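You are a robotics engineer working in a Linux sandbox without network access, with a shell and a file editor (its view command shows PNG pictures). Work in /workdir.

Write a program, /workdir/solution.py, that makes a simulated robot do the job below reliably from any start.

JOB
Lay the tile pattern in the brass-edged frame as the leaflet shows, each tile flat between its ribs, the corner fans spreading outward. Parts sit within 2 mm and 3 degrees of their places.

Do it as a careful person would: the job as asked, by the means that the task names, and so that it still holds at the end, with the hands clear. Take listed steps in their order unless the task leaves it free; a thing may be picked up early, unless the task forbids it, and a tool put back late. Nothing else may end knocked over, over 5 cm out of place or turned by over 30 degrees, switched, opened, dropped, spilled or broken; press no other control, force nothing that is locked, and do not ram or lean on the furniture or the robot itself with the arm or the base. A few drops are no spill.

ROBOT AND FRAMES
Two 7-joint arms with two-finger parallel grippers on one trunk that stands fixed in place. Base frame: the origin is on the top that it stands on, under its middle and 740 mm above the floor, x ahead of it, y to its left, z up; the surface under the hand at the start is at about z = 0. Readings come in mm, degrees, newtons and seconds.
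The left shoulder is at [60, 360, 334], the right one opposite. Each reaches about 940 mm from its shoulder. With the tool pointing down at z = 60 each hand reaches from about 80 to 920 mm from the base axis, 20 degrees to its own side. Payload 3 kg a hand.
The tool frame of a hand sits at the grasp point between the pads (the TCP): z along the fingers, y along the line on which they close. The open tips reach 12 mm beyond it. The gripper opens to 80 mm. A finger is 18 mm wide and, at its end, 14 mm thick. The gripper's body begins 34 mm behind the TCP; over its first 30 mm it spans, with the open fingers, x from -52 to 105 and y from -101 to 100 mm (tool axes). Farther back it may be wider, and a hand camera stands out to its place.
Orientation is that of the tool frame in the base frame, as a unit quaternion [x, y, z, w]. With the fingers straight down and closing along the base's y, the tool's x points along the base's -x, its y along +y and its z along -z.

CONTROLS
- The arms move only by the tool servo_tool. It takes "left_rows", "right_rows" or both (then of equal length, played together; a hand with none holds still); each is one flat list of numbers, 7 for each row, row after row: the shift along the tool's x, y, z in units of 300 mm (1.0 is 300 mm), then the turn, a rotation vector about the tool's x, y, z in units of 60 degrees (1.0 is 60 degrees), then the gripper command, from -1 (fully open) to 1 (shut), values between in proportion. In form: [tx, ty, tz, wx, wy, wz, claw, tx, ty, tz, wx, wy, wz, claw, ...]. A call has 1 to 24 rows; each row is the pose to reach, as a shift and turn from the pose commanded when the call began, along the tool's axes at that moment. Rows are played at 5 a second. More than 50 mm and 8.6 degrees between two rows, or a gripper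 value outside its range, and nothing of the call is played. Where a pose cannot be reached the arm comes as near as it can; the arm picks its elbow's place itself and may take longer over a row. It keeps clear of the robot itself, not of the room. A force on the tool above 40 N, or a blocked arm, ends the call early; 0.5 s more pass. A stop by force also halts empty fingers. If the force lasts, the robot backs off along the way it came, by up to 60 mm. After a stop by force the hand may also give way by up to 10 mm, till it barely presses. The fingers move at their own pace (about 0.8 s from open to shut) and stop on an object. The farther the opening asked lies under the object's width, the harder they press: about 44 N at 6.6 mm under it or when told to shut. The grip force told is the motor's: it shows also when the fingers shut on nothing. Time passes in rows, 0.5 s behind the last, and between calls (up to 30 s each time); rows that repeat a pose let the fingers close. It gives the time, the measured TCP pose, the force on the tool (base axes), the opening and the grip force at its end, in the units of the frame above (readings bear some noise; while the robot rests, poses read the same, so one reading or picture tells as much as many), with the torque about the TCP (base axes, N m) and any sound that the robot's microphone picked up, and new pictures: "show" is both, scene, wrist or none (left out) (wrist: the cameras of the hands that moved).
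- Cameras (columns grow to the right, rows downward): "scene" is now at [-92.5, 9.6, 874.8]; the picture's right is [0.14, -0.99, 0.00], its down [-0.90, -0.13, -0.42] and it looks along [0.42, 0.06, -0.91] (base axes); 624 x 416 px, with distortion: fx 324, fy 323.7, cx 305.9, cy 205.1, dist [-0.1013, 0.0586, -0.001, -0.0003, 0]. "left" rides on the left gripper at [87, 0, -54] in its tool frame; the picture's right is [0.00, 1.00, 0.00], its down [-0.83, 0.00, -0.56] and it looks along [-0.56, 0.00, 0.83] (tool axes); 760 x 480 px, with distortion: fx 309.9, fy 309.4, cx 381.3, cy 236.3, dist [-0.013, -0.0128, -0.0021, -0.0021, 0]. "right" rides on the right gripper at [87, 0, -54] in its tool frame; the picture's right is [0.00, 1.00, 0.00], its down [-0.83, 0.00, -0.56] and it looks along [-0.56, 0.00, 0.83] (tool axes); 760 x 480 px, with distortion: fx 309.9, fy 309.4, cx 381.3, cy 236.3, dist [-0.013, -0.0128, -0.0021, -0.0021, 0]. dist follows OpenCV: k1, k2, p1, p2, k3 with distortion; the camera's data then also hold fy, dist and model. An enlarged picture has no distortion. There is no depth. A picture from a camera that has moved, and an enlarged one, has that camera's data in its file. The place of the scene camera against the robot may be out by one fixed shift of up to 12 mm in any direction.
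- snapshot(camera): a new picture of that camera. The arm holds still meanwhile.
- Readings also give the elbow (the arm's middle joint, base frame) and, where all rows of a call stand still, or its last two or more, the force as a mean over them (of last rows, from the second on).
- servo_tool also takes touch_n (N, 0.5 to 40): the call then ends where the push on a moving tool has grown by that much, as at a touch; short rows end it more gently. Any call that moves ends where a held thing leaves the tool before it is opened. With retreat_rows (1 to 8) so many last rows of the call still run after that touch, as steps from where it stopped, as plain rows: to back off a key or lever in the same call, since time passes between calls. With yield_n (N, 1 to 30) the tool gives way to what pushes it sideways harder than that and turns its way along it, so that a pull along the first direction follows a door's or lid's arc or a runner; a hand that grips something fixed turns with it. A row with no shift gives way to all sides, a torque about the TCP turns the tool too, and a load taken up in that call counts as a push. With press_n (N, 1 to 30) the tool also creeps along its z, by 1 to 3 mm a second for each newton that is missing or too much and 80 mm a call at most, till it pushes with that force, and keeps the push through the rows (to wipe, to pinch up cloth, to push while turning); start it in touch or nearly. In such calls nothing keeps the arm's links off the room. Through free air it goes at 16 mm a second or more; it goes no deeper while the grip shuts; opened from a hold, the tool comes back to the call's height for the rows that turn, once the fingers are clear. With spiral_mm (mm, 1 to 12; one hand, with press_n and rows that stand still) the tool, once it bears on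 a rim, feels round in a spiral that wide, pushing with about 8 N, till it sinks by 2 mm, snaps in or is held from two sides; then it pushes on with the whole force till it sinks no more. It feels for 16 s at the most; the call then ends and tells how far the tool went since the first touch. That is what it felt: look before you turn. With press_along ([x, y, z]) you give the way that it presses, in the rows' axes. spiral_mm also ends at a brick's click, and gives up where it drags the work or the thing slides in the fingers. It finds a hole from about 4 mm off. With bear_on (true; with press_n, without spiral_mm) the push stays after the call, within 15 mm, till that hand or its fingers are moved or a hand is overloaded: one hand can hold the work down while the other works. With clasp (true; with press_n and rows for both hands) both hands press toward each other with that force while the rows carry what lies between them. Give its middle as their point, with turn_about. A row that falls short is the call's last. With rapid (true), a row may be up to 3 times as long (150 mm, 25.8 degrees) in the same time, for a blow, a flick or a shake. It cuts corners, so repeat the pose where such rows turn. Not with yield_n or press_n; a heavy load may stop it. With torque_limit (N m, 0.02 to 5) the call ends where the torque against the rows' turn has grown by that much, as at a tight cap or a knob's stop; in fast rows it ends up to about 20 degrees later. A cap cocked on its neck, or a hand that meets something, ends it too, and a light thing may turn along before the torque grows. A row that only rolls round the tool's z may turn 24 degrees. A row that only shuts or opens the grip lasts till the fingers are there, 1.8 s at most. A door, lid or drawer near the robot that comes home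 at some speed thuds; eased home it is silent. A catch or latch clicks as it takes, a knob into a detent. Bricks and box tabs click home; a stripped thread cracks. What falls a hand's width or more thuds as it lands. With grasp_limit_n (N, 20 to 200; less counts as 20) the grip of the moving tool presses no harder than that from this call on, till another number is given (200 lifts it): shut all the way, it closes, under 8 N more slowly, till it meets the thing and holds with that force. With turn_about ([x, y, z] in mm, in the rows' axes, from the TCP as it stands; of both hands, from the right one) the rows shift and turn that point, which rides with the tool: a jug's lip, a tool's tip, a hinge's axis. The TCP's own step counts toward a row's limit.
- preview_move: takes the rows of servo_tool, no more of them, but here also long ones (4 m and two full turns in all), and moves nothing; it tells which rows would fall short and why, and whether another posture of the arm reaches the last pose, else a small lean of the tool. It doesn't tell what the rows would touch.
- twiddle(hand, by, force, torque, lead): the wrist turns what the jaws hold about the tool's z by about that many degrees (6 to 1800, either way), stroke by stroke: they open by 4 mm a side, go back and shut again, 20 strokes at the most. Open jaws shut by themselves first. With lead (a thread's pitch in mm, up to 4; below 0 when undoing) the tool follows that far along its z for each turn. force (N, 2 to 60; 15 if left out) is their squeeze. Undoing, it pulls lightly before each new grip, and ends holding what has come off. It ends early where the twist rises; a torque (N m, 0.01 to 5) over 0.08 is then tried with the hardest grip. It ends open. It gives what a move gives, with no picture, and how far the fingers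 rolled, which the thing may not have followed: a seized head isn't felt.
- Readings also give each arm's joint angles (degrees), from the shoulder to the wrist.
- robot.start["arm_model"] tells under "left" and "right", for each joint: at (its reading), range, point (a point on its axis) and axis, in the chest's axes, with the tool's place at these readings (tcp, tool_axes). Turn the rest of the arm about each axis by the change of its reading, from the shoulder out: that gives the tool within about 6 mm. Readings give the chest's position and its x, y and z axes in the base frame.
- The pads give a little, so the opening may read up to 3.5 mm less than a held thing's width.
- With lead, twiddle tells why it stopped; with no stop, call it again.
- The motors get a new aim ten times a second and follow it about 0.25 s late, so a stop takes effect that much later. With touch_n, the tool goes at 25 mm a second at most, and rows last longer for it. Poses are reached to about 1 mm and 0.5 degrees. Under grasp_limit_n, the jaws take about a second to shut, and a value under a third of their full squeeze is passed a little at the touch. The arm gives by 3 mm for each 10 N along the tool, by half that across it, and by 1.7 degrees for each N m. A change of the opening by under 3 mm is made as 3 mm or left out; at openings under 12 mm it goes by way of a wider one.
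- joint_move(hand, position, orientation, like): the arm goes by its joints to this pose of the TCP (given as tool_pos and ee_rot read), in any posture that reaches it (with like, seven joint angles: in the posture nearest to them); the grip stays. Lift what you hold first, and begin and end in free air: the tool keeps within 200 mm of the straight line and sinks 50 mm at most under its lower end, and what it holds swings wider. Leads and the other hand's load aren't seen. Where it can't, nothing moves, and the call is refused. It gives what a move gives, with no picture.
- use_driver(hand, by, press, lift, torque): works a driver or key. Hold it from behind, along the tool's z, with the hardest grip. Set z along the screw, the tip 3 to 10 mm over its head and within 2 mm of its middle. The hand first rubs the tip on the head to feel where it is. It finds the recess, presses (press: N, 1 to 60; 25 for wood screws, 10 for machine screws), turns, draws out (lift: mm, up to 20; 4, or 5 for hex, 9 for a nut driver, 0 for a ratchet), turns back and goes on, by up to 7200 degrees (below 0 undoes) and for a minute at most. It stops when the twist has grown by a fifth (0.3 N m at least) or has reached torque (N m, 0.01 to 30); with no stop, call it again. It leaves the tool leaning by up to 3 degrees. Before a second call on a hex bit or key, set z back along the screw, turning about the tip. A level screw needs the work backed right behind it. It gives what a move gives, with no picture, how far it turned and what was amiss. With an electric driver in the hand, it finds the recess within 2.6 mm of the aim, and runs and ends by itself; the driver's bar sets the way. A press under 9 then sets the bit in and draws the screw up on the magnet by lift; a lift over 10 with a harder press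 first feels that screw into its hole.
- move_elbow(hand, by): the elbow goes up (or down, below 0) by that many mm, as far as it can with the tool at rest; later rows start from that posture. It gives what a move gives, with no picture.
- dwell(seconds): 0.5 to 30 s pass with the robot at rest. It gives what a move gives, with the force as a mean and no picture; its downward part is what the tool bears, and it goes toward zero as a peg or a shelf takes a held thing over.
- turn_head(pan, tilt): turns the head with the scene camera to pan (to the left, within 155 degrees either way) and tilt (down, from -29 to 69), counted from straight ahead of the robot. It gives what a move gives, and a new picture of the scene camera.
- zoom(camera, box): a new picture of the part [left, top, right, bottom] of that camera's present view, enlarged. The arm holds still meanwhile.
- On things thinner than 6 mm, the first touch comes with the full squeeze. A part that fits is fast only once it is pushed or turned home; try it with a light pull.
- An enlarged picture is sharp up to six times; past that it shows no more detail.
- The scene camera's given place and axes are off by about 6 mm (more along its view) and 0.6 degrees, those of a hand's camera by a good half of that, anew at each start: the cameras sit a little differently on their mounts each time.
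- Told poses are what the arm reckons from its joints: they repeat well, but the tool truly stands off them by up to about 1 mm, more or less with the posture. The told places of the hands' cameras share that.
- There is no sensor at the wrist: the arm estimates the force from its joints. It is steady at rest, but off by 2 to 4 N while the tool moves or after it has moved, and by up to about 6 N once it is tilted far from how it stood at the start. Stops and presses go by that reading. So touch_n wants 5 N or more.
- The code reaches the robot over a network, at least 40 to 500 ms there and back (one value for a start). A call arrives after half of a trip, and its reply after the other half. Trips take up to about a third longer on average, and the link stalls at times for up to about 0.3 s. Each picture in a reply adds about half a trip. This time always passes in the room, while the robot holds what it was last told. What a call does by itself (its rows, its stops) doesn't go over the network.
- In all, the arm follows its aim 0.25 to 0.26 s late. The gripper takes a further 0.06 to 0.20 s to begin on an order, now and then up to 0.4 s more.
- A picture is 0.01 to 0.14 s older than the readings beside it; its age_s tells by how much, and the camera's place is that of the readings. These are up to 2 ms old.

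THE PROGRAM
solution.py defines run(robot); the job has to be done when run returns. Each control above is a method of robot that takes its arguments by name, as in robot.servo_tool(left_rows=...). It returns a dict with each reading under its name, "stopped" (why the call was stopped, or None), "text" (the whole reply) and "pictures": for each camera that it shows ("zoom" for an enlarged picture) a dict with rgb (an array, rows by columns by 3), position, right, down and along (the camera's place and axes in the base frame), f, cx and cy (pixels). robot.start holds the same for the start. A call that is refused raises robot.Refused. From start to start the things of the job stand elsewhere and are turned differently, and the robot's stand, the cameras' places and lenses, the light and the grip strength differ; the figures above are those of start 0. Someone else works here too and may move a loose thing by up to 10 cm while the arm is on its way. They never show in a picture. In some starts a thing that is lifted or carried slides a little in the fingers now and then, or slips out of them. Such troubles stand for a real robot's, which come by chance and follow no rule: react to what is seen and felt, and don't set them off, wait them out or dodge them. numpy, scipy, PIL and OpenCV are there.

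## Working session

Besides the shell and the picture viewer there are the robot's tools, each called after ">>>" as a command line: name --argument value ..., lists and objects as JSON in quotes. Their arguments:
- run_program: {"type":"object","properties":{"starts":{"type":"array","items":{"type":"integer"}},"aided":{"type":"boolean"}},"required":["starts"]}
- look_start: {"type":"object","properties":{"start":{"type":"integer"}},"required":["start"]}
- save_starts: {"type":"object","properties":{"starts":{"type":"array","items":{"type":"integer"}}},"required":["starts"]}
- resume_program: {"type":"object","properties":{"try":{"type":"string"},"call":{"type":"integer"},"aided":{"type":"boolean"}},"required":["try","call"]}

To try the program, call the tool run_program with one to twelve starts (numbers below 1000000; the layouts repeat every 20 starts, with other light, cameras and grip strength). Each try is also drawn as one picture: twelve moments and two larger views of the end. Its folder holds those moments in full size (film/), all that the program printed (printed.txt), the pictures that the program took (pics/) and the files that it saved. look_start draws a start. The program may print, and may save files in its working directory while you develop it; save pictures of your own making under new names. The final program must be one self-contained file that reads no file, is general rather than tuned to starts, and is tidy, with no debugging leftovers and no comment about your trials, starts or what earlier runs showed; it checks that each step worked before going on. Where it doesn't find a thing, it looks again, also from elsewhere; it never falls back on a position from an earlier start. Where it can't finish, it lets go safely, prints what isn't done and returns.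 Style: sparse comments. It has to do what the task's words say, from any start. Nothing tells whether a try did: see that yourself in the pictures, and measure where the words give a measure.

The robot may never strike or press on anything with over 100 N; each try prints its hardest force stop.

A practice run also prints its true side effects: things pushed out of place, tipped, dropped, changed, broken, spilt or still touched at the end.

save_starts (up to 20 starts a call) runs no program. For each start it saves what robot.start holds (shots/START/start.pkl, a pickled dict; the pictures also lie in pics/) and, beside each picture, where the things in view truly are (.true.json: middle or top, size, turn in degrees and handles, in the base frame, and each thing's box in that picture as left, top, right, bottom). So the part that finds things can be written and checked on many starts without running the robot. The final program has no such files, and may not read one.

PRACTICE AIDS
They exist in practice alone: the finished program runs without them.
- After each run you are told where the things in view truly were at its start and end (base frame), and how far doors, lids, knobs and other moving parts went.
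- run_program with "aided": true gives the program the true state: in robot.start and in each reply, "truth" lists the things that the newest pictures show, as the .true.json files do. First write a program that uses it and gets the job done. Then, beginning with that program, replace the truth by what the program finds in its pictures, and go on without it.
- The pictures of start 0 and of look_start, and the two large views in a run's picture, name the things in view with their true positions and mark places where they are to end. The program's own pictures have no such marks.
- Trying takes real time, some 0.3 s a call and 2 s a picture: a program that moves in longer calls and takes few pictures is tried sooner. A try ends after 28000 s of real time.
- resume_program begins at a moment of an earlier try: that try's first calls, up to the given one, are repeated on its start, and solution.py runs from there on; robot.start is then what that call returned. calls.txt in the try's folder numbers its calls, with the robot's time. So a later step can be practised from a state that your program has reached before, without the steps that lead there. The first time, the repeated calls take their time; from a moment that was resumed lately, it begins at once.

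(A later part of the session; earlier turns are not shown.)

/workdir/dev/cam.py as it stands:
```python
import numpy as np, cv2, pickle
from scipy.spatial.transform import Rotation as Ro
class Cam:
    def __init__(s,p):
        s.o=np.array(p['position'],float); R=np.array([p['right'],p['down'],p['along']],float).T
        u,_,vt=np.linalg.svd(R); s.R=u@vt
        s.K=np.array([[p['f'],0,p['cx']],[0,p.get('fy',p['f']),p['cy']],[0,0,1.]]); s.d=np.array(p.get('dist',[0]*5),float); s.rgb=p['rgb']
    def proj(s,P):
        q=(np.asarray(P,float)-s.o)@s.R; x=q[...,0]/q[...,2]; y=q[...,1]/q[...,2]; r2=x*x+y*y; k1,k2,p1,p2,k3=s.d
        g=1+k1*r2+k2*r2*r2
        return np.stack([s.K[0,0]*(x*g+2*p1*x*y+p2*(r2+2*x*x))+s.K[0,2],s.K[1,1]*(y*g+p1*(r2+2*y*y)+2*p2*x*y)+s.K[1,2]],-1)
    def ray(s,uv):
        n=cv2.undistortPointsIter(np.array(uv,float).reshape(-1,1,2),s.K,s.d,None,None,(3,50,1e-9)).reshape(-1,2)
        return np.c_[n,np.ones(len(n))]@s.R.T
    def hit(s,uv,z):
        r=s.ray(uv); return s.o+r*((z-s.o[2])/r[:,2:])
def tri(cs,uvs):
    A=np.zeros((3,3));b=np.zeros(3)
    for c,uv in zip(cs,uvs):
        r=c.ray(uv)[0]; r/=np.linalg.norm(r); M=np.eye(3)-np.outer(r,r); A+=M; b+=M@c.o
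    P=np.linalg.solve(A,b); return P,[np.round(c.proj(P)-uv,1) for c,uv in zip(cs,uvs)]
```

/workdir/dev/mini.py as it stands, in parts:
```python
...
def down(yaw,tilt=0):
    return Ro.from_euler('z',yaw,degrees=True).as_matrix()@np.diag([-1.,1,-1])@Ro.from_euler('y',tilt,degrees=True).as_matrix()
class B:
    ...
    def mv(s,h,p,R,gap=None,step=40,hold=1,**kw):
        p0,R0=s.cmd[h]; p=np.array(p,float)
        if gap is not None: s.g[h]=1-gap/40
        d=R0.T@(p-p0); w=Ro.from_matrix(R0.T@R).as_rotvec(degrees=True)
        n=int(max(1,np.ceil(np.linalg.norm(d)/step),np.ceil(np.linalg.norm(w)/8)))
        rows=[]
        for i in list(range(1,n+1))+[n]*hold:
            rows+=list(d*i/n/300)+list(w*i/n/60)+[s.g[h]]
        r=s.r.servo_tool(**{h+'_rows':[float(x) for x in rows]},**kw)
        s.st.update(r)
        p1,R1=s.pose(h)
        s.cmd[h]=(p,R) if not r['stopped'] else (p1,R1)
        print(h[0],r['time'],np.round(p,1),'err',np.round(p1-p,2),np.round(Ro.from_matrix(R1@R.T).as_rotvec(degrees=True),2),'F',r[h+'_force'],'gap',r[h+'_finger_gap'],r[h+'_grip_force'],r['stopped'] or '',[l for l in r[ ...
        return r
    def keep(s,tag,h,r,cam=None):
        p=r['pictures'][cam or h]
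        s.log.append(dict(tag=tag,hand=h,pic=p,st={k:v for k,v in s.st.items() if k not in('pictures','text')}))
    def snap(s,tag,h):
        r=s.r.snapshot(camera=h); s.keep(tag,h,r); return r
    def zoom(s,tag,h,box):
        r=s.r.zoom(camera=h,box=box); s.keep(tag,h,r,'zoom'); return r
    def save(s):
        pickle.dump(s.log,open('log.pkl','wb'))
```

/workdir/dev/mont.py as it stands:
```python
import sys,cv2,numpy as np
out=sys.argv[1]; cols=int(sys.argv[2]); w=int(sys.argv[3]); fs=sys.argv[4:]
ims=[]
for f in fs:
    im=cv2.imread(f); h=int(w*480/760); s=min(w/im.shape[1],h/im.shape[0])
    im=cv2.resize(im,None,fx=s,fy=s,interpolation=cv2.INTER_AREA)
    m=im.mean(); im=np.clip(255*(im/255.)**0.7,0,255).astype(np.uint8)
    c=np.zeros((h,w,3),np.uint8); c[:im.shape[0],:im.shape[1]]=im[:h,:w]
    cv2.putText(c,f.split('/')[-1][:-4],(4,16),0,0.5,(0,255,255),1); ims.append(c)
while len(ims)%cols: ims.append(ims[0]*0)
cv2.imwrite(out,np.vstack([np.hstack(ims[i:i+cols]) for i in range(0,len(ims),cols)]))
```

View /workdir/dev/a.png

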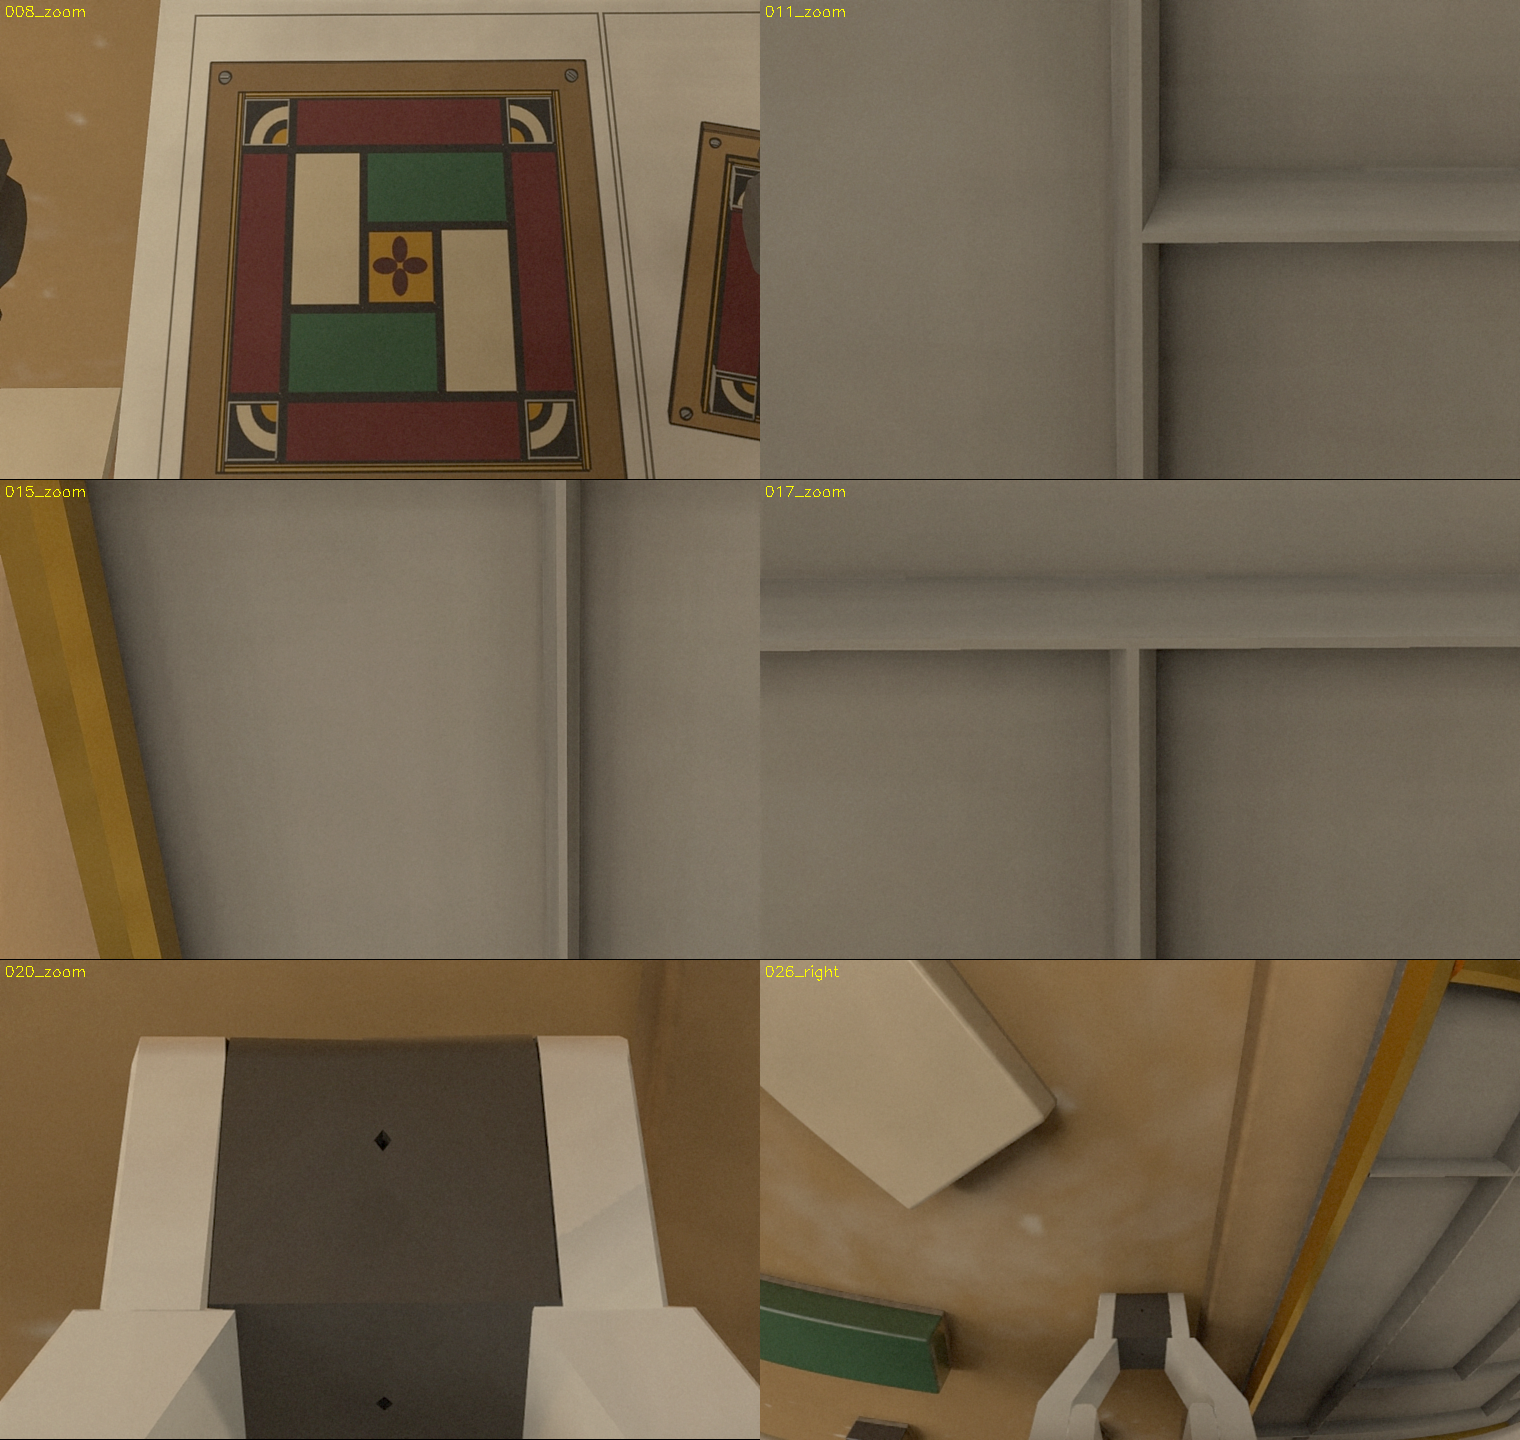

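View /workdir/dev/b.png

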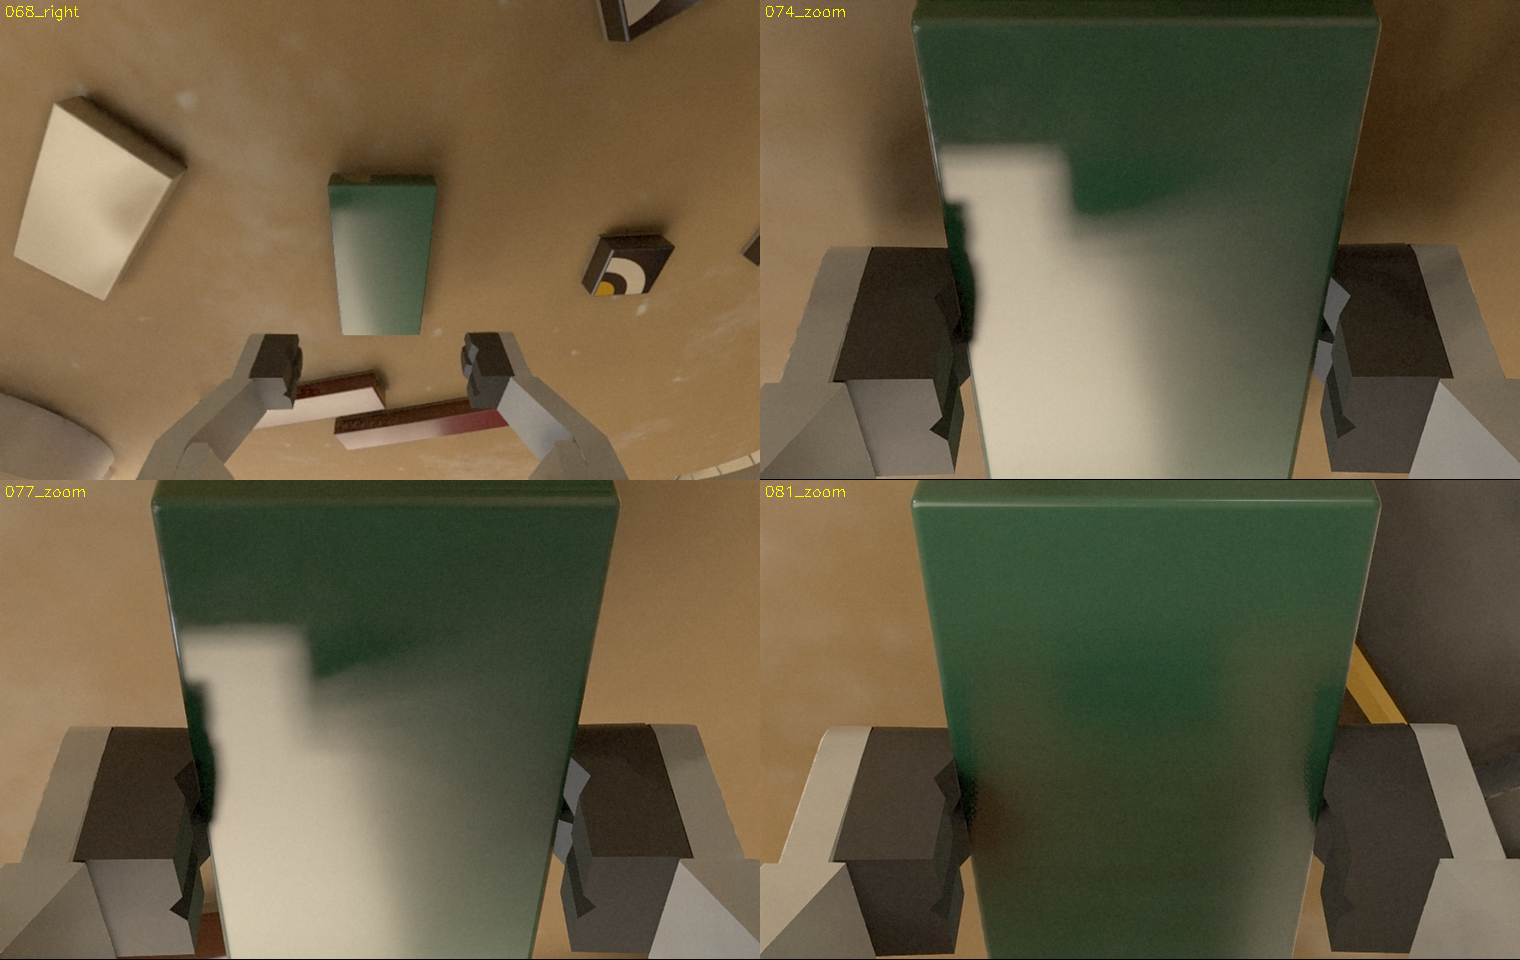

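```bash
cd /workdir; sed -i "s/,\[l for l in r\['text'\].*$/)/; s/r\['stopped'\] or ''/(r['stopped'] or '')[:18]/" dev/mini.py; cat dev/mini.py > solution.py; cat >> solution.py <<'EOF'
def run(robot):
    b=B(robot); R='right';L='left'
    b.mv(L,[450,380,330],down(0))
    b.mv(R,[450,-200,300],down(0))
    for gap in (80,40,28):
        b.mv(R,[230,-100,40],down(0),gap=gap,hold=3)
        b.mv(R,[230,-100,16],down(0))
        b.mv(R,[230,-100,4],down(0),step=1,touch_n=5)
    b.mv(R,[230,-100,60],down(0))
    P=[511,-173]; D=down(16)
    b.mv(R,P+[60],D,gap=40); b.snap('c',R)
    for z,lim,gp in ((14,200,0),(17,200,0),(19,200,0),(20,200,0),(21,200,0),(22,200,0),(23,200,0),(20,20,0),(21.5,20,0)):
        print('--',z,lim)
        b.mv(R,P+[z],D,step=10,grasp_limit_n=lim)
        b.mv(R,P+[z],D,gap=gp,hold=6); b.zoom('on%g_%d'%(z,lim),R,[286,290,476,410])
        b.mv(R,P+[z+15],D,step=10,hold=6); b.zoom('up%g_%d'%(z,lim),R,[286,290,476,410])
        b.mv(R,P+[z+1.5],D,step=10)
        b.mv(R,P+[z+1.5],D,gap=40,hold=3)
    b.mv(R,P+[60],D)
    b.save()
EOF
```

```text
(no output)
```

>>> run_program --starts '[3]'

```text
start 3: the program ran to its end; ended at 101 s after 78 calls; force stops 0; side effects: none; picture: runs/006_start3/film.png
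truly, at the start (base frame, mm): flower tile middle [473.0, 253.0, 6.0], turned -91.0 degrees; oblong tile middle [294.0, 182.0, 6.0], turned -70.0 degrees; border tile middle [358.0, 307.0, 6.0], turned 12.0 degrees; corner tile middle [511.0, -173.0, 6.0], turned -74.0 degrees; oblong tile middle [304.0, -196.0, 6.0], turned -149.0 degrees; border tile middle [314.0, 375.0, 6.0], turned -174.0 degrees; corner tile middle [517.0, -285.0, 6.0], turned -13.0 degrees; oblong tile middle [410.0, -254.0, 6.0], turned -106.0 degrees; border tile middle [317.0, -353.0, 6.0], turned 1.0 degrees; corner tile middle [619.0, 275.0, 6.0], turned -109.0 degrees; oblong tile middle [413.0, 208.0, 6.0], turned -93.0 degrees; border tile middle [399.0, -403.0, 6.0], turned 1.0 degrees; corner tile middle [597.0, -294.0, 6.0], turned 67.0 degrees; leaflet middle [654.0, 0.0, 133.0], turned -90.0 degrees
truly, at the end (base frame, mm): flower tile middle [473.0, 253.0, 6.0], turned -91.0 degrees; oblong tile middle [294.0, 182.0, 6.0], turned -70.0 degrees; border tile middle [358.0, 307.0, 6.0], turned 12.0 degrees; corner tile middle [510.0, -173.0, 6.0], turned -74.0 degrees; oblong tile middle [304.0, -196.0, 6.0], turned -149.0 degrees; border tile middle [314.0, 375.0, 6.0], turned -174.0 degrees; corner tile middle [517.0, -285.0, 6.0], turned -13.0 degrees; oblong tile middle [410.0, -254.0, 6.0], turned -106.0 degrees; border tile middle [317.0, -353.0, 6.0], turned 1.0 degrees; corner tile middle [619.0, 275.0, 6.0], turned -109.0 degrees; oblong tile middle [413.0, 208.0, 6.0], turned -93.0 degrees; border tile middle [399.0, -403.0, 6.0], turned 1.0 degrees; corner tile middle [597.0, -294.0, 6.0], turned 67.0 degrees; leaflet middle [654.0, 0.0, 133.0], turned -90.0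 degrees
] err [ 0.2  0.2 -0.8] [-0.24  0.08 -0.13] F [-1.0, -0.5, 0.1] gap 26.8 38.6 
r 63.5 [ 511.  -173.    22.5] err [ 0.1 -0.1 -0.3] [-0.24  0.08 -0.13] F [-0.8, -0.6, 1.7] gap 26.8 38.9 
r 65.0 [ 511.  -173.    22.5] err [ 0.1 -0.1 -0.3] [-0.24  0.08 -0.13] F [-0.9, -0.6, 1.9] gap 39.8 0.0 
-- 22 200
r 66.0 [ 511. -173.   22.] err [ 0.1 -0.1 -0.6] [-0.24  0.08 -0.13] F [-0.4, 0.1, 1.6] gap 39.8 0.1 
r 68.2 [ 511. -173.   22.] err [ 0.1 -0.1 -0.6] [-0.24  0.08 -0.13] F [-0.4, 0.1, 1.8] gap 26.8 38.9 
r 70.5 [ 511. -173.   37.] err [ 0.1  0.1 -0.6] [-0.24  0.08 -0.13] F [-1.1, -0.4, -0.4] gap 26.8 38.2 
r 71.8 [ 511.  -173.    23.5] err [-0.1  0.1 -0.7] [-0.24  0.08 -0.13] F [-0.8, -1.2, 2.6] gap 26.8 39.4 
r 73.6 [ 511.  -173.    23.5] err [-0.1  0.1 -0.7] [-0.24  0.08 -0.13] F [-0.9, -1.1, 2.8] gap 39.8 0.0 
-- 23 200
r 74.6 [ 511. -173.   23.] err [-0.1  0.1 -0.2] [-0.24  0.08 -0.13] F [-0.8, -1.1, 2.7] gap 39.8 0.1 
r 77.0 [ 511. -173.   23.] err [-0.1  0.1 -0.2] [-0.24  0.08 -0.13] F [-0.7, -1.2, 2.9] gap 26.8 38.3 
r 79.3 [ 511. -173.   38.] err [-0.1 -0.2 -1. ] [-0.24  0.08 -0.13] F [-2.0, -0.8, 0.3] gap 26.8 39.2 
r 80.7 [ 511.  -173.    24.5] err [ 0.1 -0.1 -0.4] [-0.24  0.08 -0.13] F [-1.8, -0.4, 1.9] gap 26.8 38.9 
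r 82.3 [ 511.  -173.    24.5] err [ 0.1 -0.1 -0.5] [-0.24  0.08 -0.13] F [-1.7, -0.3, 2.3] gap 39.8 0.0 
-- 20 20
r 83.3 [ 511. -173.   20.] err [ 0.1  0.1 -0.2] [-0.24  0.08 -0.13] F [-1.8, -0.4, 2.3] gap 39.8 0.1 
r 86.0 [ 511. -173.   20.] err [ 0.   0.1 -0.2] [-0.24  0.08 -0.13] F [-1.7, -0.2, 2.4] gap 27.1 18.2 
r 88.3 [ 511. -173.   35.] err [-0.3  0.3 -0.3] [-0.24  0.08 -0.13] F [-1.7, -0.4, 0.5] gap 27.1 18.3 
r 89.7 [ 511.  -173.    21.5] err [0. 0. 0.] [-0.24  0.08 -0.13] F [0.4, 0.0, 1.9] gap 27.1 18.1 
r 91.3 [ 511.  -173.    21.5] err [ 0.   0.  -0.1] [-0.24  0.08 -0.13] F [0.4, -0.1, 2.0] gap 40.1 0.0 
-- 21.5 20
r 92.3 [ 511.  -173.    21.5] err [ 0.   0.  -0.1] [-0.24  0.08 -0.13] F [0.2, -0.1, 2.0] gap 40.1 0.1 
r 95.1 [ 511.  -173.    21.5] err [ 0.   0.  -0.1] [-0.24  0.08 -0.13] F [0.3, -0.1, 2.2] gap 27.1 17.9 
r 97.4 [ 511.  -173.    36.5] err [ 0.4 -0.2 -0.6] [-0.24  0.08 -0.13] F [-1.3, 0.2, 0.4] gap 27.1 17.6 
r 98.8 [ 511. -173.   23.] err [-0.1  0.  -0.6] [-0.24  0.08 -0.13] F [-0.6, -1.1, 2.1] gap 27.1 17.8 
r 100.4 [ 511. -173.   23.] err [-0.2  0.  -0.6] [-0.24  0.08 -0.13] F [-0.4, -1.0, 2.3] gap 40.1 0.1 
r 101.4 [ 511. -173.   60.] err [-0.1 -0.4 -0.2] [-0.24  0.08 -0.13] F [-0.8, -0.1, -0.7] gap 40.1 0.0
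```

```bash
cd /workdir; sed -E 's/\] \[[^]]*\] F/] F/' runs/006_start3/printed.txt | awk 'NR<12 || /--/ || !/gap (39|40|41)\.[0-9] 0/' | cut -c1-130|head -48; python3 dev/mont.py dev/a.png 4 380 $(ls runs/006_start3/pics/*zoom.png)
```

```text
l 1.8 [450. 380. 330.] err [-0.7  0.6 -0.1] F [-1.1, -0.2, -1.3] gap 80.0 0.1 
r 3.6 [ 450. -200.  300.] err [-0.4 -0.3  0.3] F [-0.1, -0.1, 1.1] gap 80.0 0.1 
r 6.7 [ 230. -100.   40.] err [-0.2  0.3  1.1] F [0.1, 0.3, 0.0] gap 80.0 0.1 
r 7.7 [ 230. -100.   16.] err [0.  0.3 0.2] F [-0.4, -0.6, 0.7] gap 80.0 0.0 
r 9.4 [ 230. -100.    4.] err [0.1 0.7 8.7] F [-0.4, 0.3, 1.6] gap 80.0 0.0 stopped in row 6 (
r 10.8 [ 230. -100.   40.] err [-0.2 -0.4 -0.2] F [-0.6, 0.9, 0.2] gap 40.0 0.0 
r 11.8 [ 230. -100.   16.] err [-0.4 -0.4 -0.5] F [-2.5, -0.6, 1.6] gap 40.0 0.1 
r 13.6 [ 230. -100.    4.] err [0.3 0.2 8.6] F [-1.9, 0.4, 3.1] gap 40.0 0.1 stopped in row 6 (
r 15.0 [ 230. -100.   40.] err [-0.3 -0.4  0.1] F [-1.4, 0.4, -0.6] gap 28.1 0.1 
r 16.0 [ 230. -100.   16.] err [-0.7 -0.5  0. ] F [-0.7, 0.7, 1.2] gap 28.1 0.1 
r 17.7 [ 230. -100.    4.] err [-0.4 -0.3  8.6] F [-0.7, 0.4, 2.3] gap 28.1 0.0 stopped in row 6 (
r 18.9 [ 230. -100.   60.] err [ 0.2 -0.9 -0.8] F [-2.4, -1.2, 0.1] gap 28.1 0.0 
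-- 14 200
r 25.6 [ 511. -173.   14.] err [-0.2 -0.1 -0.7] F [-1.2, 0.6, 1.5] gap 27.1 39.2 
r 28.0 [ 511. -173.   29.] err [-0.4  0.4 -0.7] F [-0.3, -0.7, -0.1] gap 27.1 38.9 
r 29.3 [ 511.  -173.    15.5] err [0.3 0.2 0. ] F [-0.3, -0.3, 1.9] gap 27.1 39.2 
-- 17 200
r 34.3 [ 511. -173.   17.] err [ 0.2  0.  -0.8] F [-0.5, -0.1, 1.3] gap 27.1 39.1 
r 36.6 [ 511. -173.   32.] err [-0.2 -0.1 -0.2] F [-0.8, -0.3, -0.4] gap 27.1 38.8 
r 37.9 [ 511.  -173.    18.5] err [-0.2  0.5 -0.8] F [-0.9, -0.4, 1.3] gap 27.1 39.2 
-- 19 200
r 42.7 [ 511. -173.   19.] err [-0.2  0.4 -0.1] F [-1.1, 0.1, 1.1] gap 26.8 39.0 
r 45.2 [ 511. -173.   34.] err [-0.6  0.1 -0.4] F [-0.6, 1.0, 0.7] gap 26.8 38.8 
r 46.5 [ 511.  -173.    20.5] err [ 0.2  0.2 -0.1] F [-1.4, 0.5, 1.0] gap 26.8 38.5 
-- 20 200
r 51.3 [ 511. -173.   20.] err [ 0.2  0.1 -0.8] F [-1.3, 0.3, 1.1] gap 26.8 39.1 
r 53.6 [ 511. -173.   35.] err [-0.4  0.  -1. ] F [0.2, 0.0, -1.1] gap 26.8 39.0 
r 55.0 [ 511.  -173.    21.5] err [-0.6  0.2 -0.4] F [-1.6, -0.4, 0.2] gap 26.8 38.8 
-- 21 200
r 59.8 [ 511. -173.   21.] err [ 0.2  0.1 -0.5] F [-1.8, 0.1, -0.1] gap 26.8 38.9 
r 62.1 [ 511. -173.   36.] err [ 0.2  0.2 -0.8] F [-1.0, -0.5, 0.1] gap 26.8 38.6 
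r 63.5 [ 511.  -173.    22.5] err [ 0.1 -0.1 -0.3] F [-0.8, -0.6, 1.7] gap 26.8 38.9 
-- 22 200
r 68.2 [ 511. -173.   22.] err [ 0.1 -0.1 -0.6] F [-0.4, 0.1, 1.8] gap 26.8 38.9 
r 70.5 [ 511. -173.   37.] err [ 0.1  0.1 -0.6] F [-1.1, -0.4, -0.4] gap 26.8 38.2 
r 71.8 [ 511.  -173.    23.5] err [-0.1  0.1 -0.7] F [-0.8, -1.2, 2.6] gap 26.8 39.4 
-- 23 200
r 77.0 [ 511. -173.   23.] err [-0.1  0.1 -0.2] F [-0.7, -1.2, 2.9] gap 26.8 38.3 
r 79.3 [ 511. -173.   38.] err [-0.1 -0.2 -1. ] F [-2.0, -0.8, 0.3] gap 26.8 39.2 
r 80.7 [ 511.  -173.    24.5] err [ 0.1 -0.1 -0.4] F [-1.8, -0.4, 1.9] gap 26.8 38.9 
-- 20 20
r 86.0 [ 511. -173.   20.] err [ 0.   0.1 -0.2] F [-1.7, -0.2, 2.4] gap 27.1 18.2 
r 88.3 [ 511. -173.   35.] err [-0.3  0.3 -0.3] F [-1.7, -0.4, 0.5] gap 27.1 18.3 
r 89.7 [ 511.  -173.    21.5] err [0. 0. 0.] F [0.4, 0.0, 1.9] gap 27.1 18.1 
-- 21.5 20
r 95.1 [ 511.  -173.    21.5] err [ 0.   0.  -0.1] F [0.3, -0.1, 2.2] gap 27.1 17.9 
r 97.4 [ 511.  -173.    36.5] err [ 0.4 -0.2 -0.6] F [-1.3, 0.2, 0.4] gap 27.1 17.6 
r 98.8 [ 511. -173.   23.] err [-0.1  0.  -0.6] F [-0.6, -1.1, 2.1] gap 27.1 17.8 
```

View /workdir/dev/a.png

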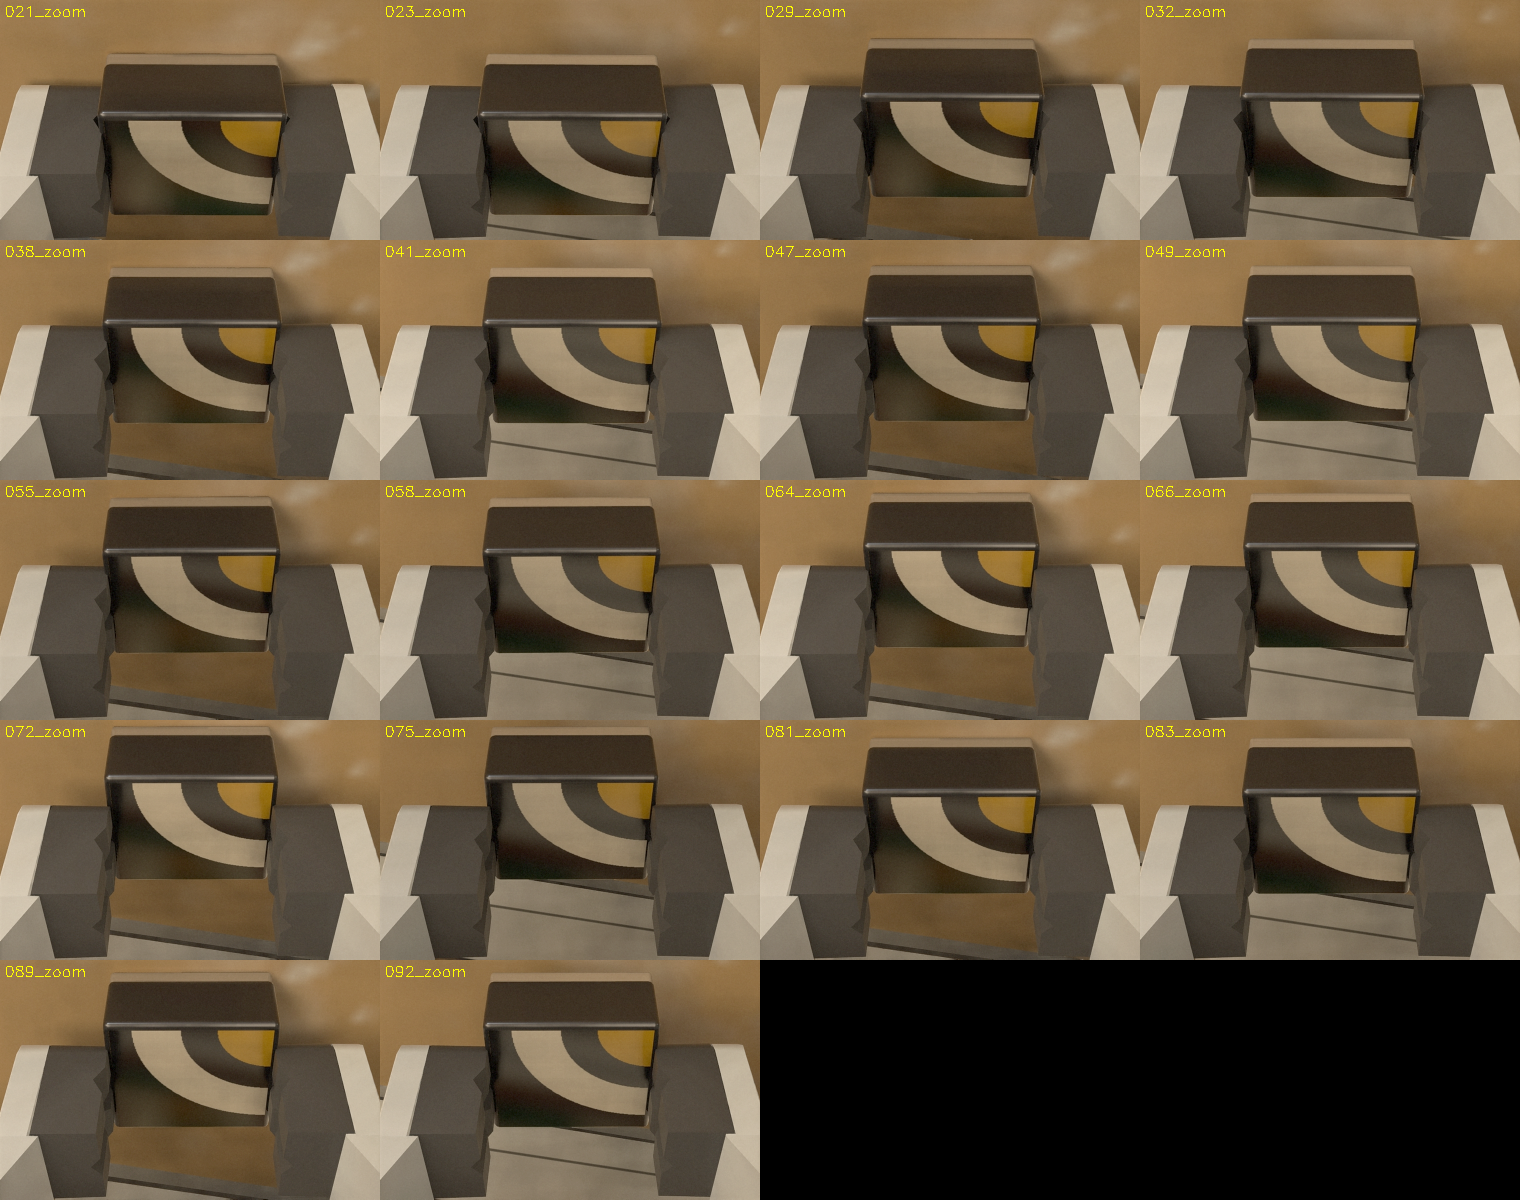

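```bash
cd /workdir; cat dev/mini.py > solution.py; cat >> solution.py <<'EOF'
def run(robot):
    b=B(robot); R='right';L='left'
    b.mv(L,[480,300,350],down(0))
    b.mv(R,[450,-400,300],down(0))
    b.mv(L,[400,100,200],down(0))
    b.mv(R,[480,-420,200],down(80,-25)); b.snap('side',R)
    b.mv(R,[500,-400,100],down(80,-15)); b.snap('side2',R)
    b.mv(R,[420,-250,250],down(80,-50)); b.snap('hand',R); b.zoom('handz',R,[200,120,560,350])
    b.mv(L,[400,100,200],down(-90));  b.snap('hand2',R)
    b.mv(L,[400,100,200],down(0))
    b.mv(R,[450,-400,300],down(0,-30)); b.snap('wall',R)
    r=robot.turn_head(pan=0,tilt=50); b.keep('sc',R,r,'scene')
    b.save()
    print('.'*1500)
EOF
```

```text
(no output)
```

>>> run_program --starts '[17]'

```text
start 17: the program ran to its end; ended at 24 s after 16 calls; force stops 0; side effects: none; picture: runs/007_start17/film.png
truly, at the start (base frame, mm): flower tile middle [398.0, 238.0, 6.0], turned 89.0 degrees; oblong tile middle [129.0, 217.0, 6.0], turned -85.0 degrees; border tile middle [250.0, 315.0, 6.0], turned -11.0 degrees; corner tile middle [337.0, -188.0, 6.0], turned 85.0 degrees; oblong tile middle [119.0, -154.0, 6.0], turned -120.0 degrees; border tile middle [247.0, 404.0, 6.0], turned 26.0 degrees; corner tile middle [458.0, -272.0, 6.0], turned -75.0 degrees; oblong tile middle [247.0, -213.0, 6.0], turned -57.0 degrees; border tile middle [255.0, -312.0, 6.0], turned 3.0 degrees; corner tile middle [339.0, 179.0, 6.0], turned 149.0 degrees; oblong tile middle [242.0, 200.0, 6.0], turned -89.0 degrees; border tile middle [401.0, -406.0, 6.0], turned -10.0 degrees; corner tile middle [566.0, -244.0, 6.0], turned 94.0 degrees; leaflet middle [554.0, 0.0, 133.0], turned -90.0 degrees
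truly, at the end (base frame, mm): flower tile middle [398.0, 238.0, 6.0], turned 89.0 degrees; oblong tile middle [129.0, 217.0, 6.0], turned -85.0 degrees; border tile middle [250.0, 315.0, 6.0], turned -11.0 degrees; corner tile middle [337.0, -188.0, 6.0], turned 85.0 degrees; oblong tile middle [119.0, -154.0, 6.0], turned -120.0 degrees; border tile middle [247.0, 404.0, 6.0], turned 26.0 degrees; corner tile middle [458.0, -272.0, 6.0], turned -75.0 degrees; oblong tile middle [247.0, -213.0, 6.0], turned -57.0 degrees; border tile middle [255.0, -312.0, 6.0], turned 3.0 degrees; corner tile middle [339.0, 179.0, 6.0], turned 149.0 degrees; oblong tile middle [242.0, 200.0, 6.0], turned -89.0 degrees; border tile middle [401.0, -406.0, 6.0], turned -10.0 degrees; corner tile middle [566.0, -244.0, 6.0], turned 94.0 degrees; leaflet middle [554.0, 0.0, 133.0], turned -90.0 degrees
l 1.8 [480. 300. 350.] err [0.  0.7 0.3] [ 0.   -0.11  0.23] F [1.7, 2.5, -2.1] gap 80.0 0.0 
r 3.8 [ 450. -400.  300.] err [-0.3  0.1  0.1] [0. 0. 0.] F [-0.1, -0.1, -1.0] gap 80.0 0.1 
l 6.0 [400. 100. 200.] err [-0.5  0.3 -0.2] [0.11 0.   0.23] F [2.2, 1.1, 1.1] gap 80.0 0.0 
r 9.0 [ 480. -420.  200.] err [0.1 0.4 0.1] [0.02 0.11 0.13] F [-1.4, -0.5, -0.4] gap 80.0 0.1 
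r 10.5 [ 500. -400.  100.] err [ 0.2  0.  -0.5] [ 0.01 -0.01  0.1 ] F [-1.3, 0.1, -1.9] gap 80.0 0.0 
r 12.7 [ 420. -250.  250.] err [-0.4 -0.2  0.3] [-0.07  0.03  0.17] F [-2.9, -0.9, -1.6] gap 80.0 0.0 
l 16.2 [400. 100. 200.] err [-0.2  0.1 -0.3] [-0.    0.16 -0.  ] F [1.0, 2.0, 0.6] gap 80.0 0.1 
l 19.6 [400. 100. 200.] err [ 0.   0.3 -0.7] [ 0.   -0.11  0.  ] F [1.8, 0.2, 0.6] gap 80.0 0.1 
r 22.6 [ 450. -400.  300.] err [ 0.5 -0.1 -0.4] [-0.03  0.2   0.11] F [-0.1, 1.8, -1.2] gap 80.0 0.0 
............................................................................................................................................................................................................................................................................................................................................................................................................................................................................................................................................................................................................................................................................................................................................................................................................................................................................................................................................................................................................................................................................................................................................................................................................................................................................................................................................................................................................................................................................................................................................................
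```

```bash
cd /workdir; head -12 runs/007_start17/printed.txt | cut -c1-150; python3 dev/mont.py dev/a.png 2 760 $(ls runs/007_start17/pics/*.png | grep -v 000_ | grep -v zoom)
```

```text
l 1.8 [480. 300. 350.] err [0.  0.7 0.3] [ 0.   -0.11  0.23] F [1.7, 2.5, -2.1] gap 80.0 0.0 
r 3.8 [ 450. -400.  300.] err [-0.3  0.1  0.1] [0. 0. 0.] F [-0.1, -0.1, -1.0] gap 80.0 0.1 
l 6.0 [400. 100. 200.] err [-0.5  0.3 -0.2] [0.11 0.   0.23] F [2.2, 1.1, 1.1] gap 80.0 0.0 
r 9.0 [ 480. -420.  200.] err [0.1 0.4 0.1] [0.02 0.11 0.13] F [-1.4, -0.5, -0.4] gap 80.0 0.1 
r 10.5 [ 500. -400.  100.] err [ 0.2  0.  -0.5] [ 0.01 -0.01  0.1 ] F [-1.3, 0.1, -1.9] gap 80.0 0.0 
r 12.7 [ 420. -250.  250.] err [-0.4 -0.2  0.3] [-0.07  0.03  0.17] F [-2.9, -0.9, -1.6] gap 80.0 0.0 
l 16.2 [400. 100. 200.] err [-0.2  0.1 -0.3] [-0.    0.16 -0.  ] F [1.0, 2.0, 0.6] gap 80.0 0.1 
l 19.6 [400. 100. 200.] err [ 0.   0.3 -0.7] [ 0.   -0.11  0.  ] F [1.8, 0.2, 0.6] gap 80.0 0.1 
r 22.6 [ 450. -400.  300.] err [ 0.5 -0.1 -0.4] [-0.03  0.2   0.11] F [-0.1, 1.8, -1.2] gap 80.0 0.0 
......................................................................................................................................................
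```

View /workdir/dev/a.png

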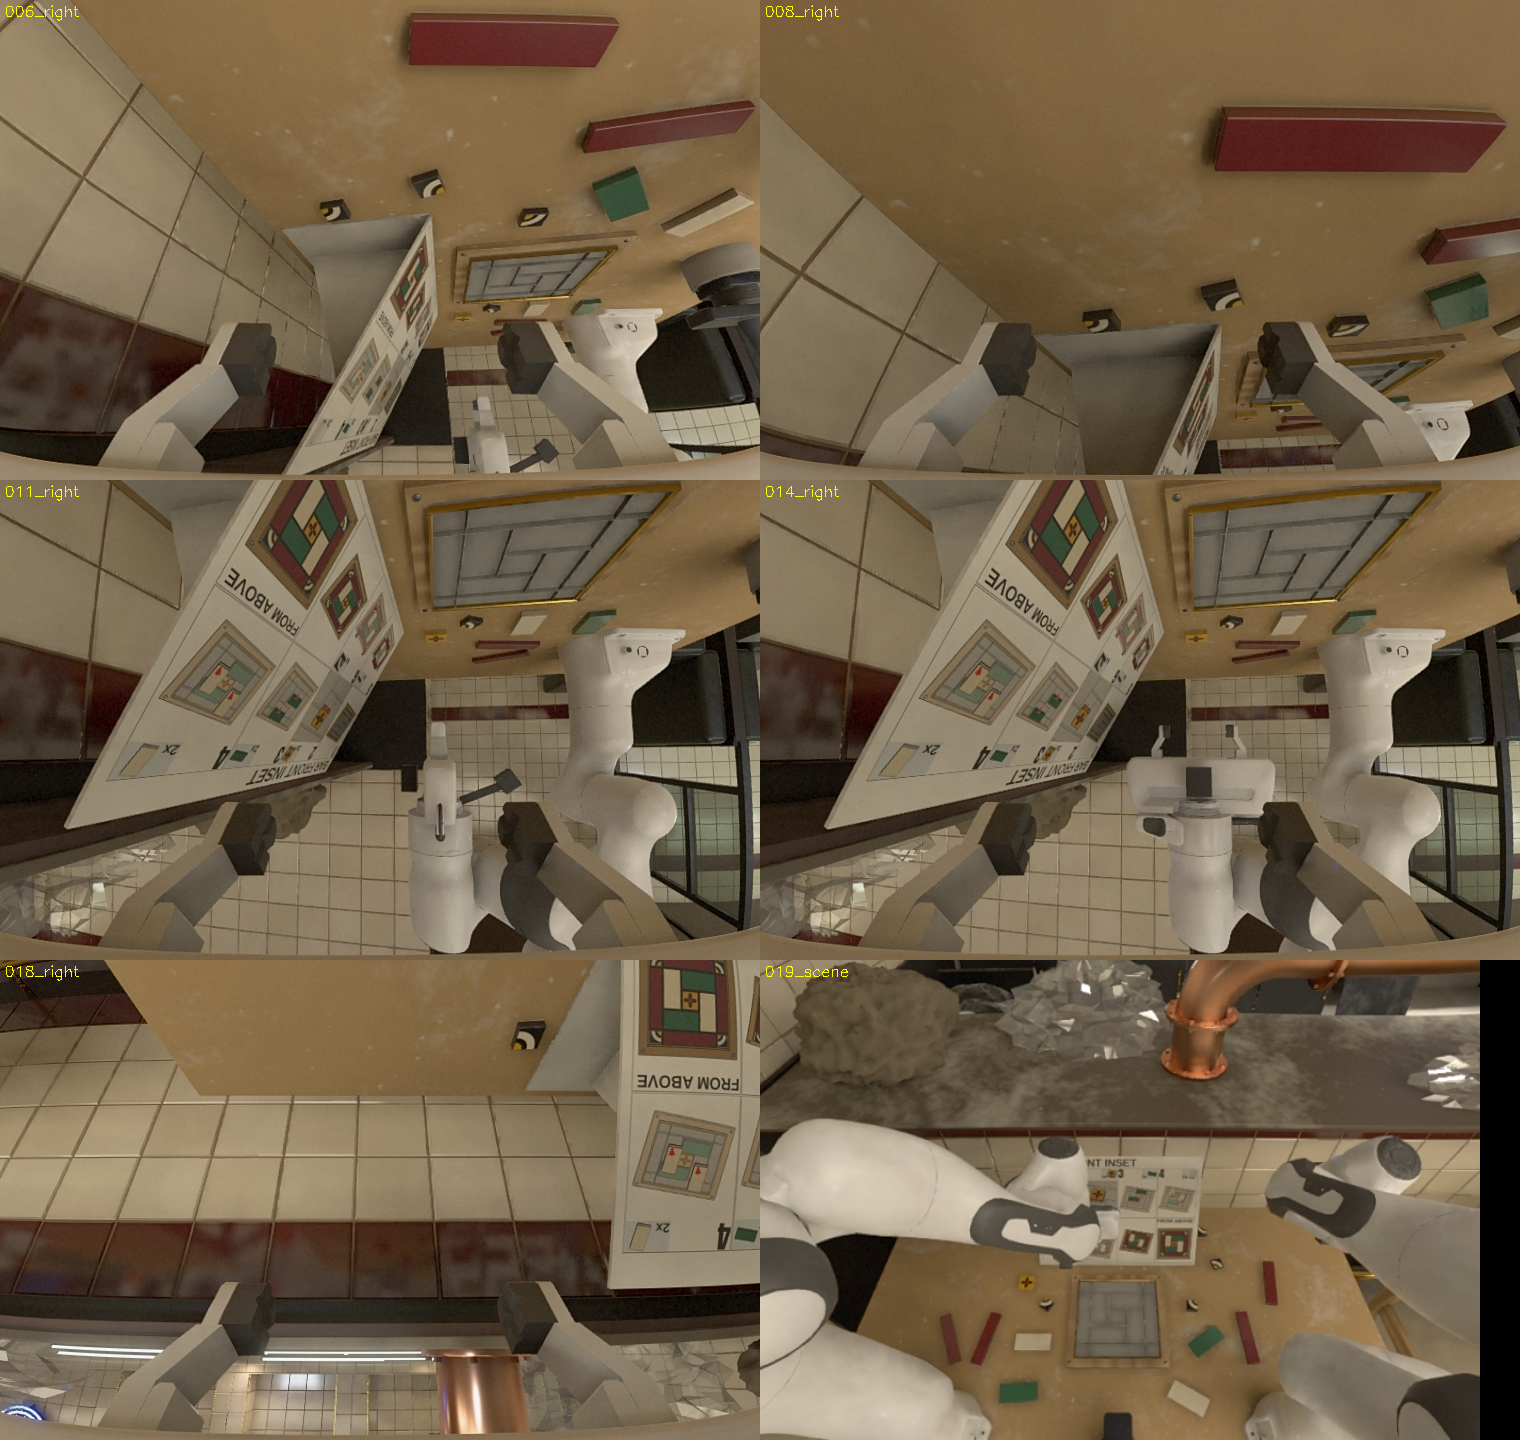

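```bash
cd /workdir; cat > dev/t2.py <<'EOF'
import sys; sys.path.insert(0,'dev')
from cam import *
L=pickle.load(open('runs/007_start17/log.pkl','rb')); C={l['tag']:Cam(l['pic']) for l in L}
np.set_printoptions(precision=1,suppress=True)
print('leaf bottom',tri([C['side'],C['side2']],[(431,216),(460,325)]), C['side'].hit([(431,216),(281,229)],0))
print('leaf top',tri([C['hand'],C['wall']],[(65,348),(610,328)]))
print('table edge',C['wall'].hit([(200,135),(525,135),(527,129)],0))
def line(c1,uv1,c2,uv2):
    # line along y
    A=[];b=[]
    for c,uv in((c1,uv1),(c2,uv2)):
        r=c.ray(uv)[0]; A.append([r[2],-r[0]]); b.append(r[2]*c.o[0]-r[0]*c.o[2])
    return np.linalg.solve(A,b)
print('cream/red',line(C['wall'],(380,261),C['side'],(100,310)), line(C['wall'],(380,261),C['hand'],(30,188)))
print('red/dark',line(C['wall'],(380,338),C['side'],(50,428)),line(C['wall'],(380,338),C['hand'],(30,347)))
print('counter low',line(C['wall'],(380,358),C['sc'],(560,170)),line(C['wall'],(380,380),C['sc'],(560,165)))
c=C['hand']
def onplane(c,uv,y):
    r=c.ray(uv); return c.o+r*((y-c.o[1])/r[:,1:2])
o=np.array([400,100,200])
print('box',onplane(c,[(401,285),(417,312)],100)-o,'cam',onplane(c,[(493,298),(508,286),(522,303),(508,316)],100)-o,'body',onplane(c,[(425,280),(456,280),(409,335),(470,335),(409,420),(470,420)],100)-o)
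c=C['hand2']
print('box',onplane(c,[(426,288),(451,316)],50)-o,'body',onplane(c,[(368,280),(514,280),(368,335),(378,350),(410,360)],100)-o)
EOF
python3 dev/t2.py; python3 dev/mont.py dev/a.png 1 760 runs/007_start17/pics/*zoom.png
```

```text
leaf bottom (array([ 456.4, -200.2,   -4.2]), [array([-0.2,  0.1]), array([ 0.3, -0.1])]) [[ 456.3 -206.7    0. ]
 [ 646.3 -210.6    0. ]]
leaf top (array([ 602.2, -210.9,  261.1]), [array([-6.6,  0.2]), array([ 4. , -0.1])])
table edge [[ 660.3 -642.1    0. ]
 [ 658.7 -207.8    0. ]
 [ 648.  -209.6    0. ]]
cream/red [877.6  94.6] [728.7 152.9]
red/dark [889.3 228.7] [631.2 263.7]
counter low [569.8 284.9] [575.8 298.3]
box [[51.6  0.  40.9]
 [29.2  0.  78.4]] cam [[ -74.     0.    57.7]
 [ -94.1    0.    41.4]
 [-111.2    0.    63.9]
 [ -92.7   -0.    81.4]] body [[ 17.5   0.   33.6]
 [-25.3   0.   33.5]
 [ 40.7   0.  110.5]
 [-42.4   0.  107.8]
 [ 41.3   0.  225.2]
 [-40.2   0.  219.4]]
box [[ 14.9 -50.   41.6]
 [-15.1 -50.   75.4]] body [[  99.9    0.    34. ]
 [-102.1    0.    33.2]
 [  99.5    0.   112.4]
 [  84.9    0.   132.7]
 [  39.6    0.   144.5]]
```

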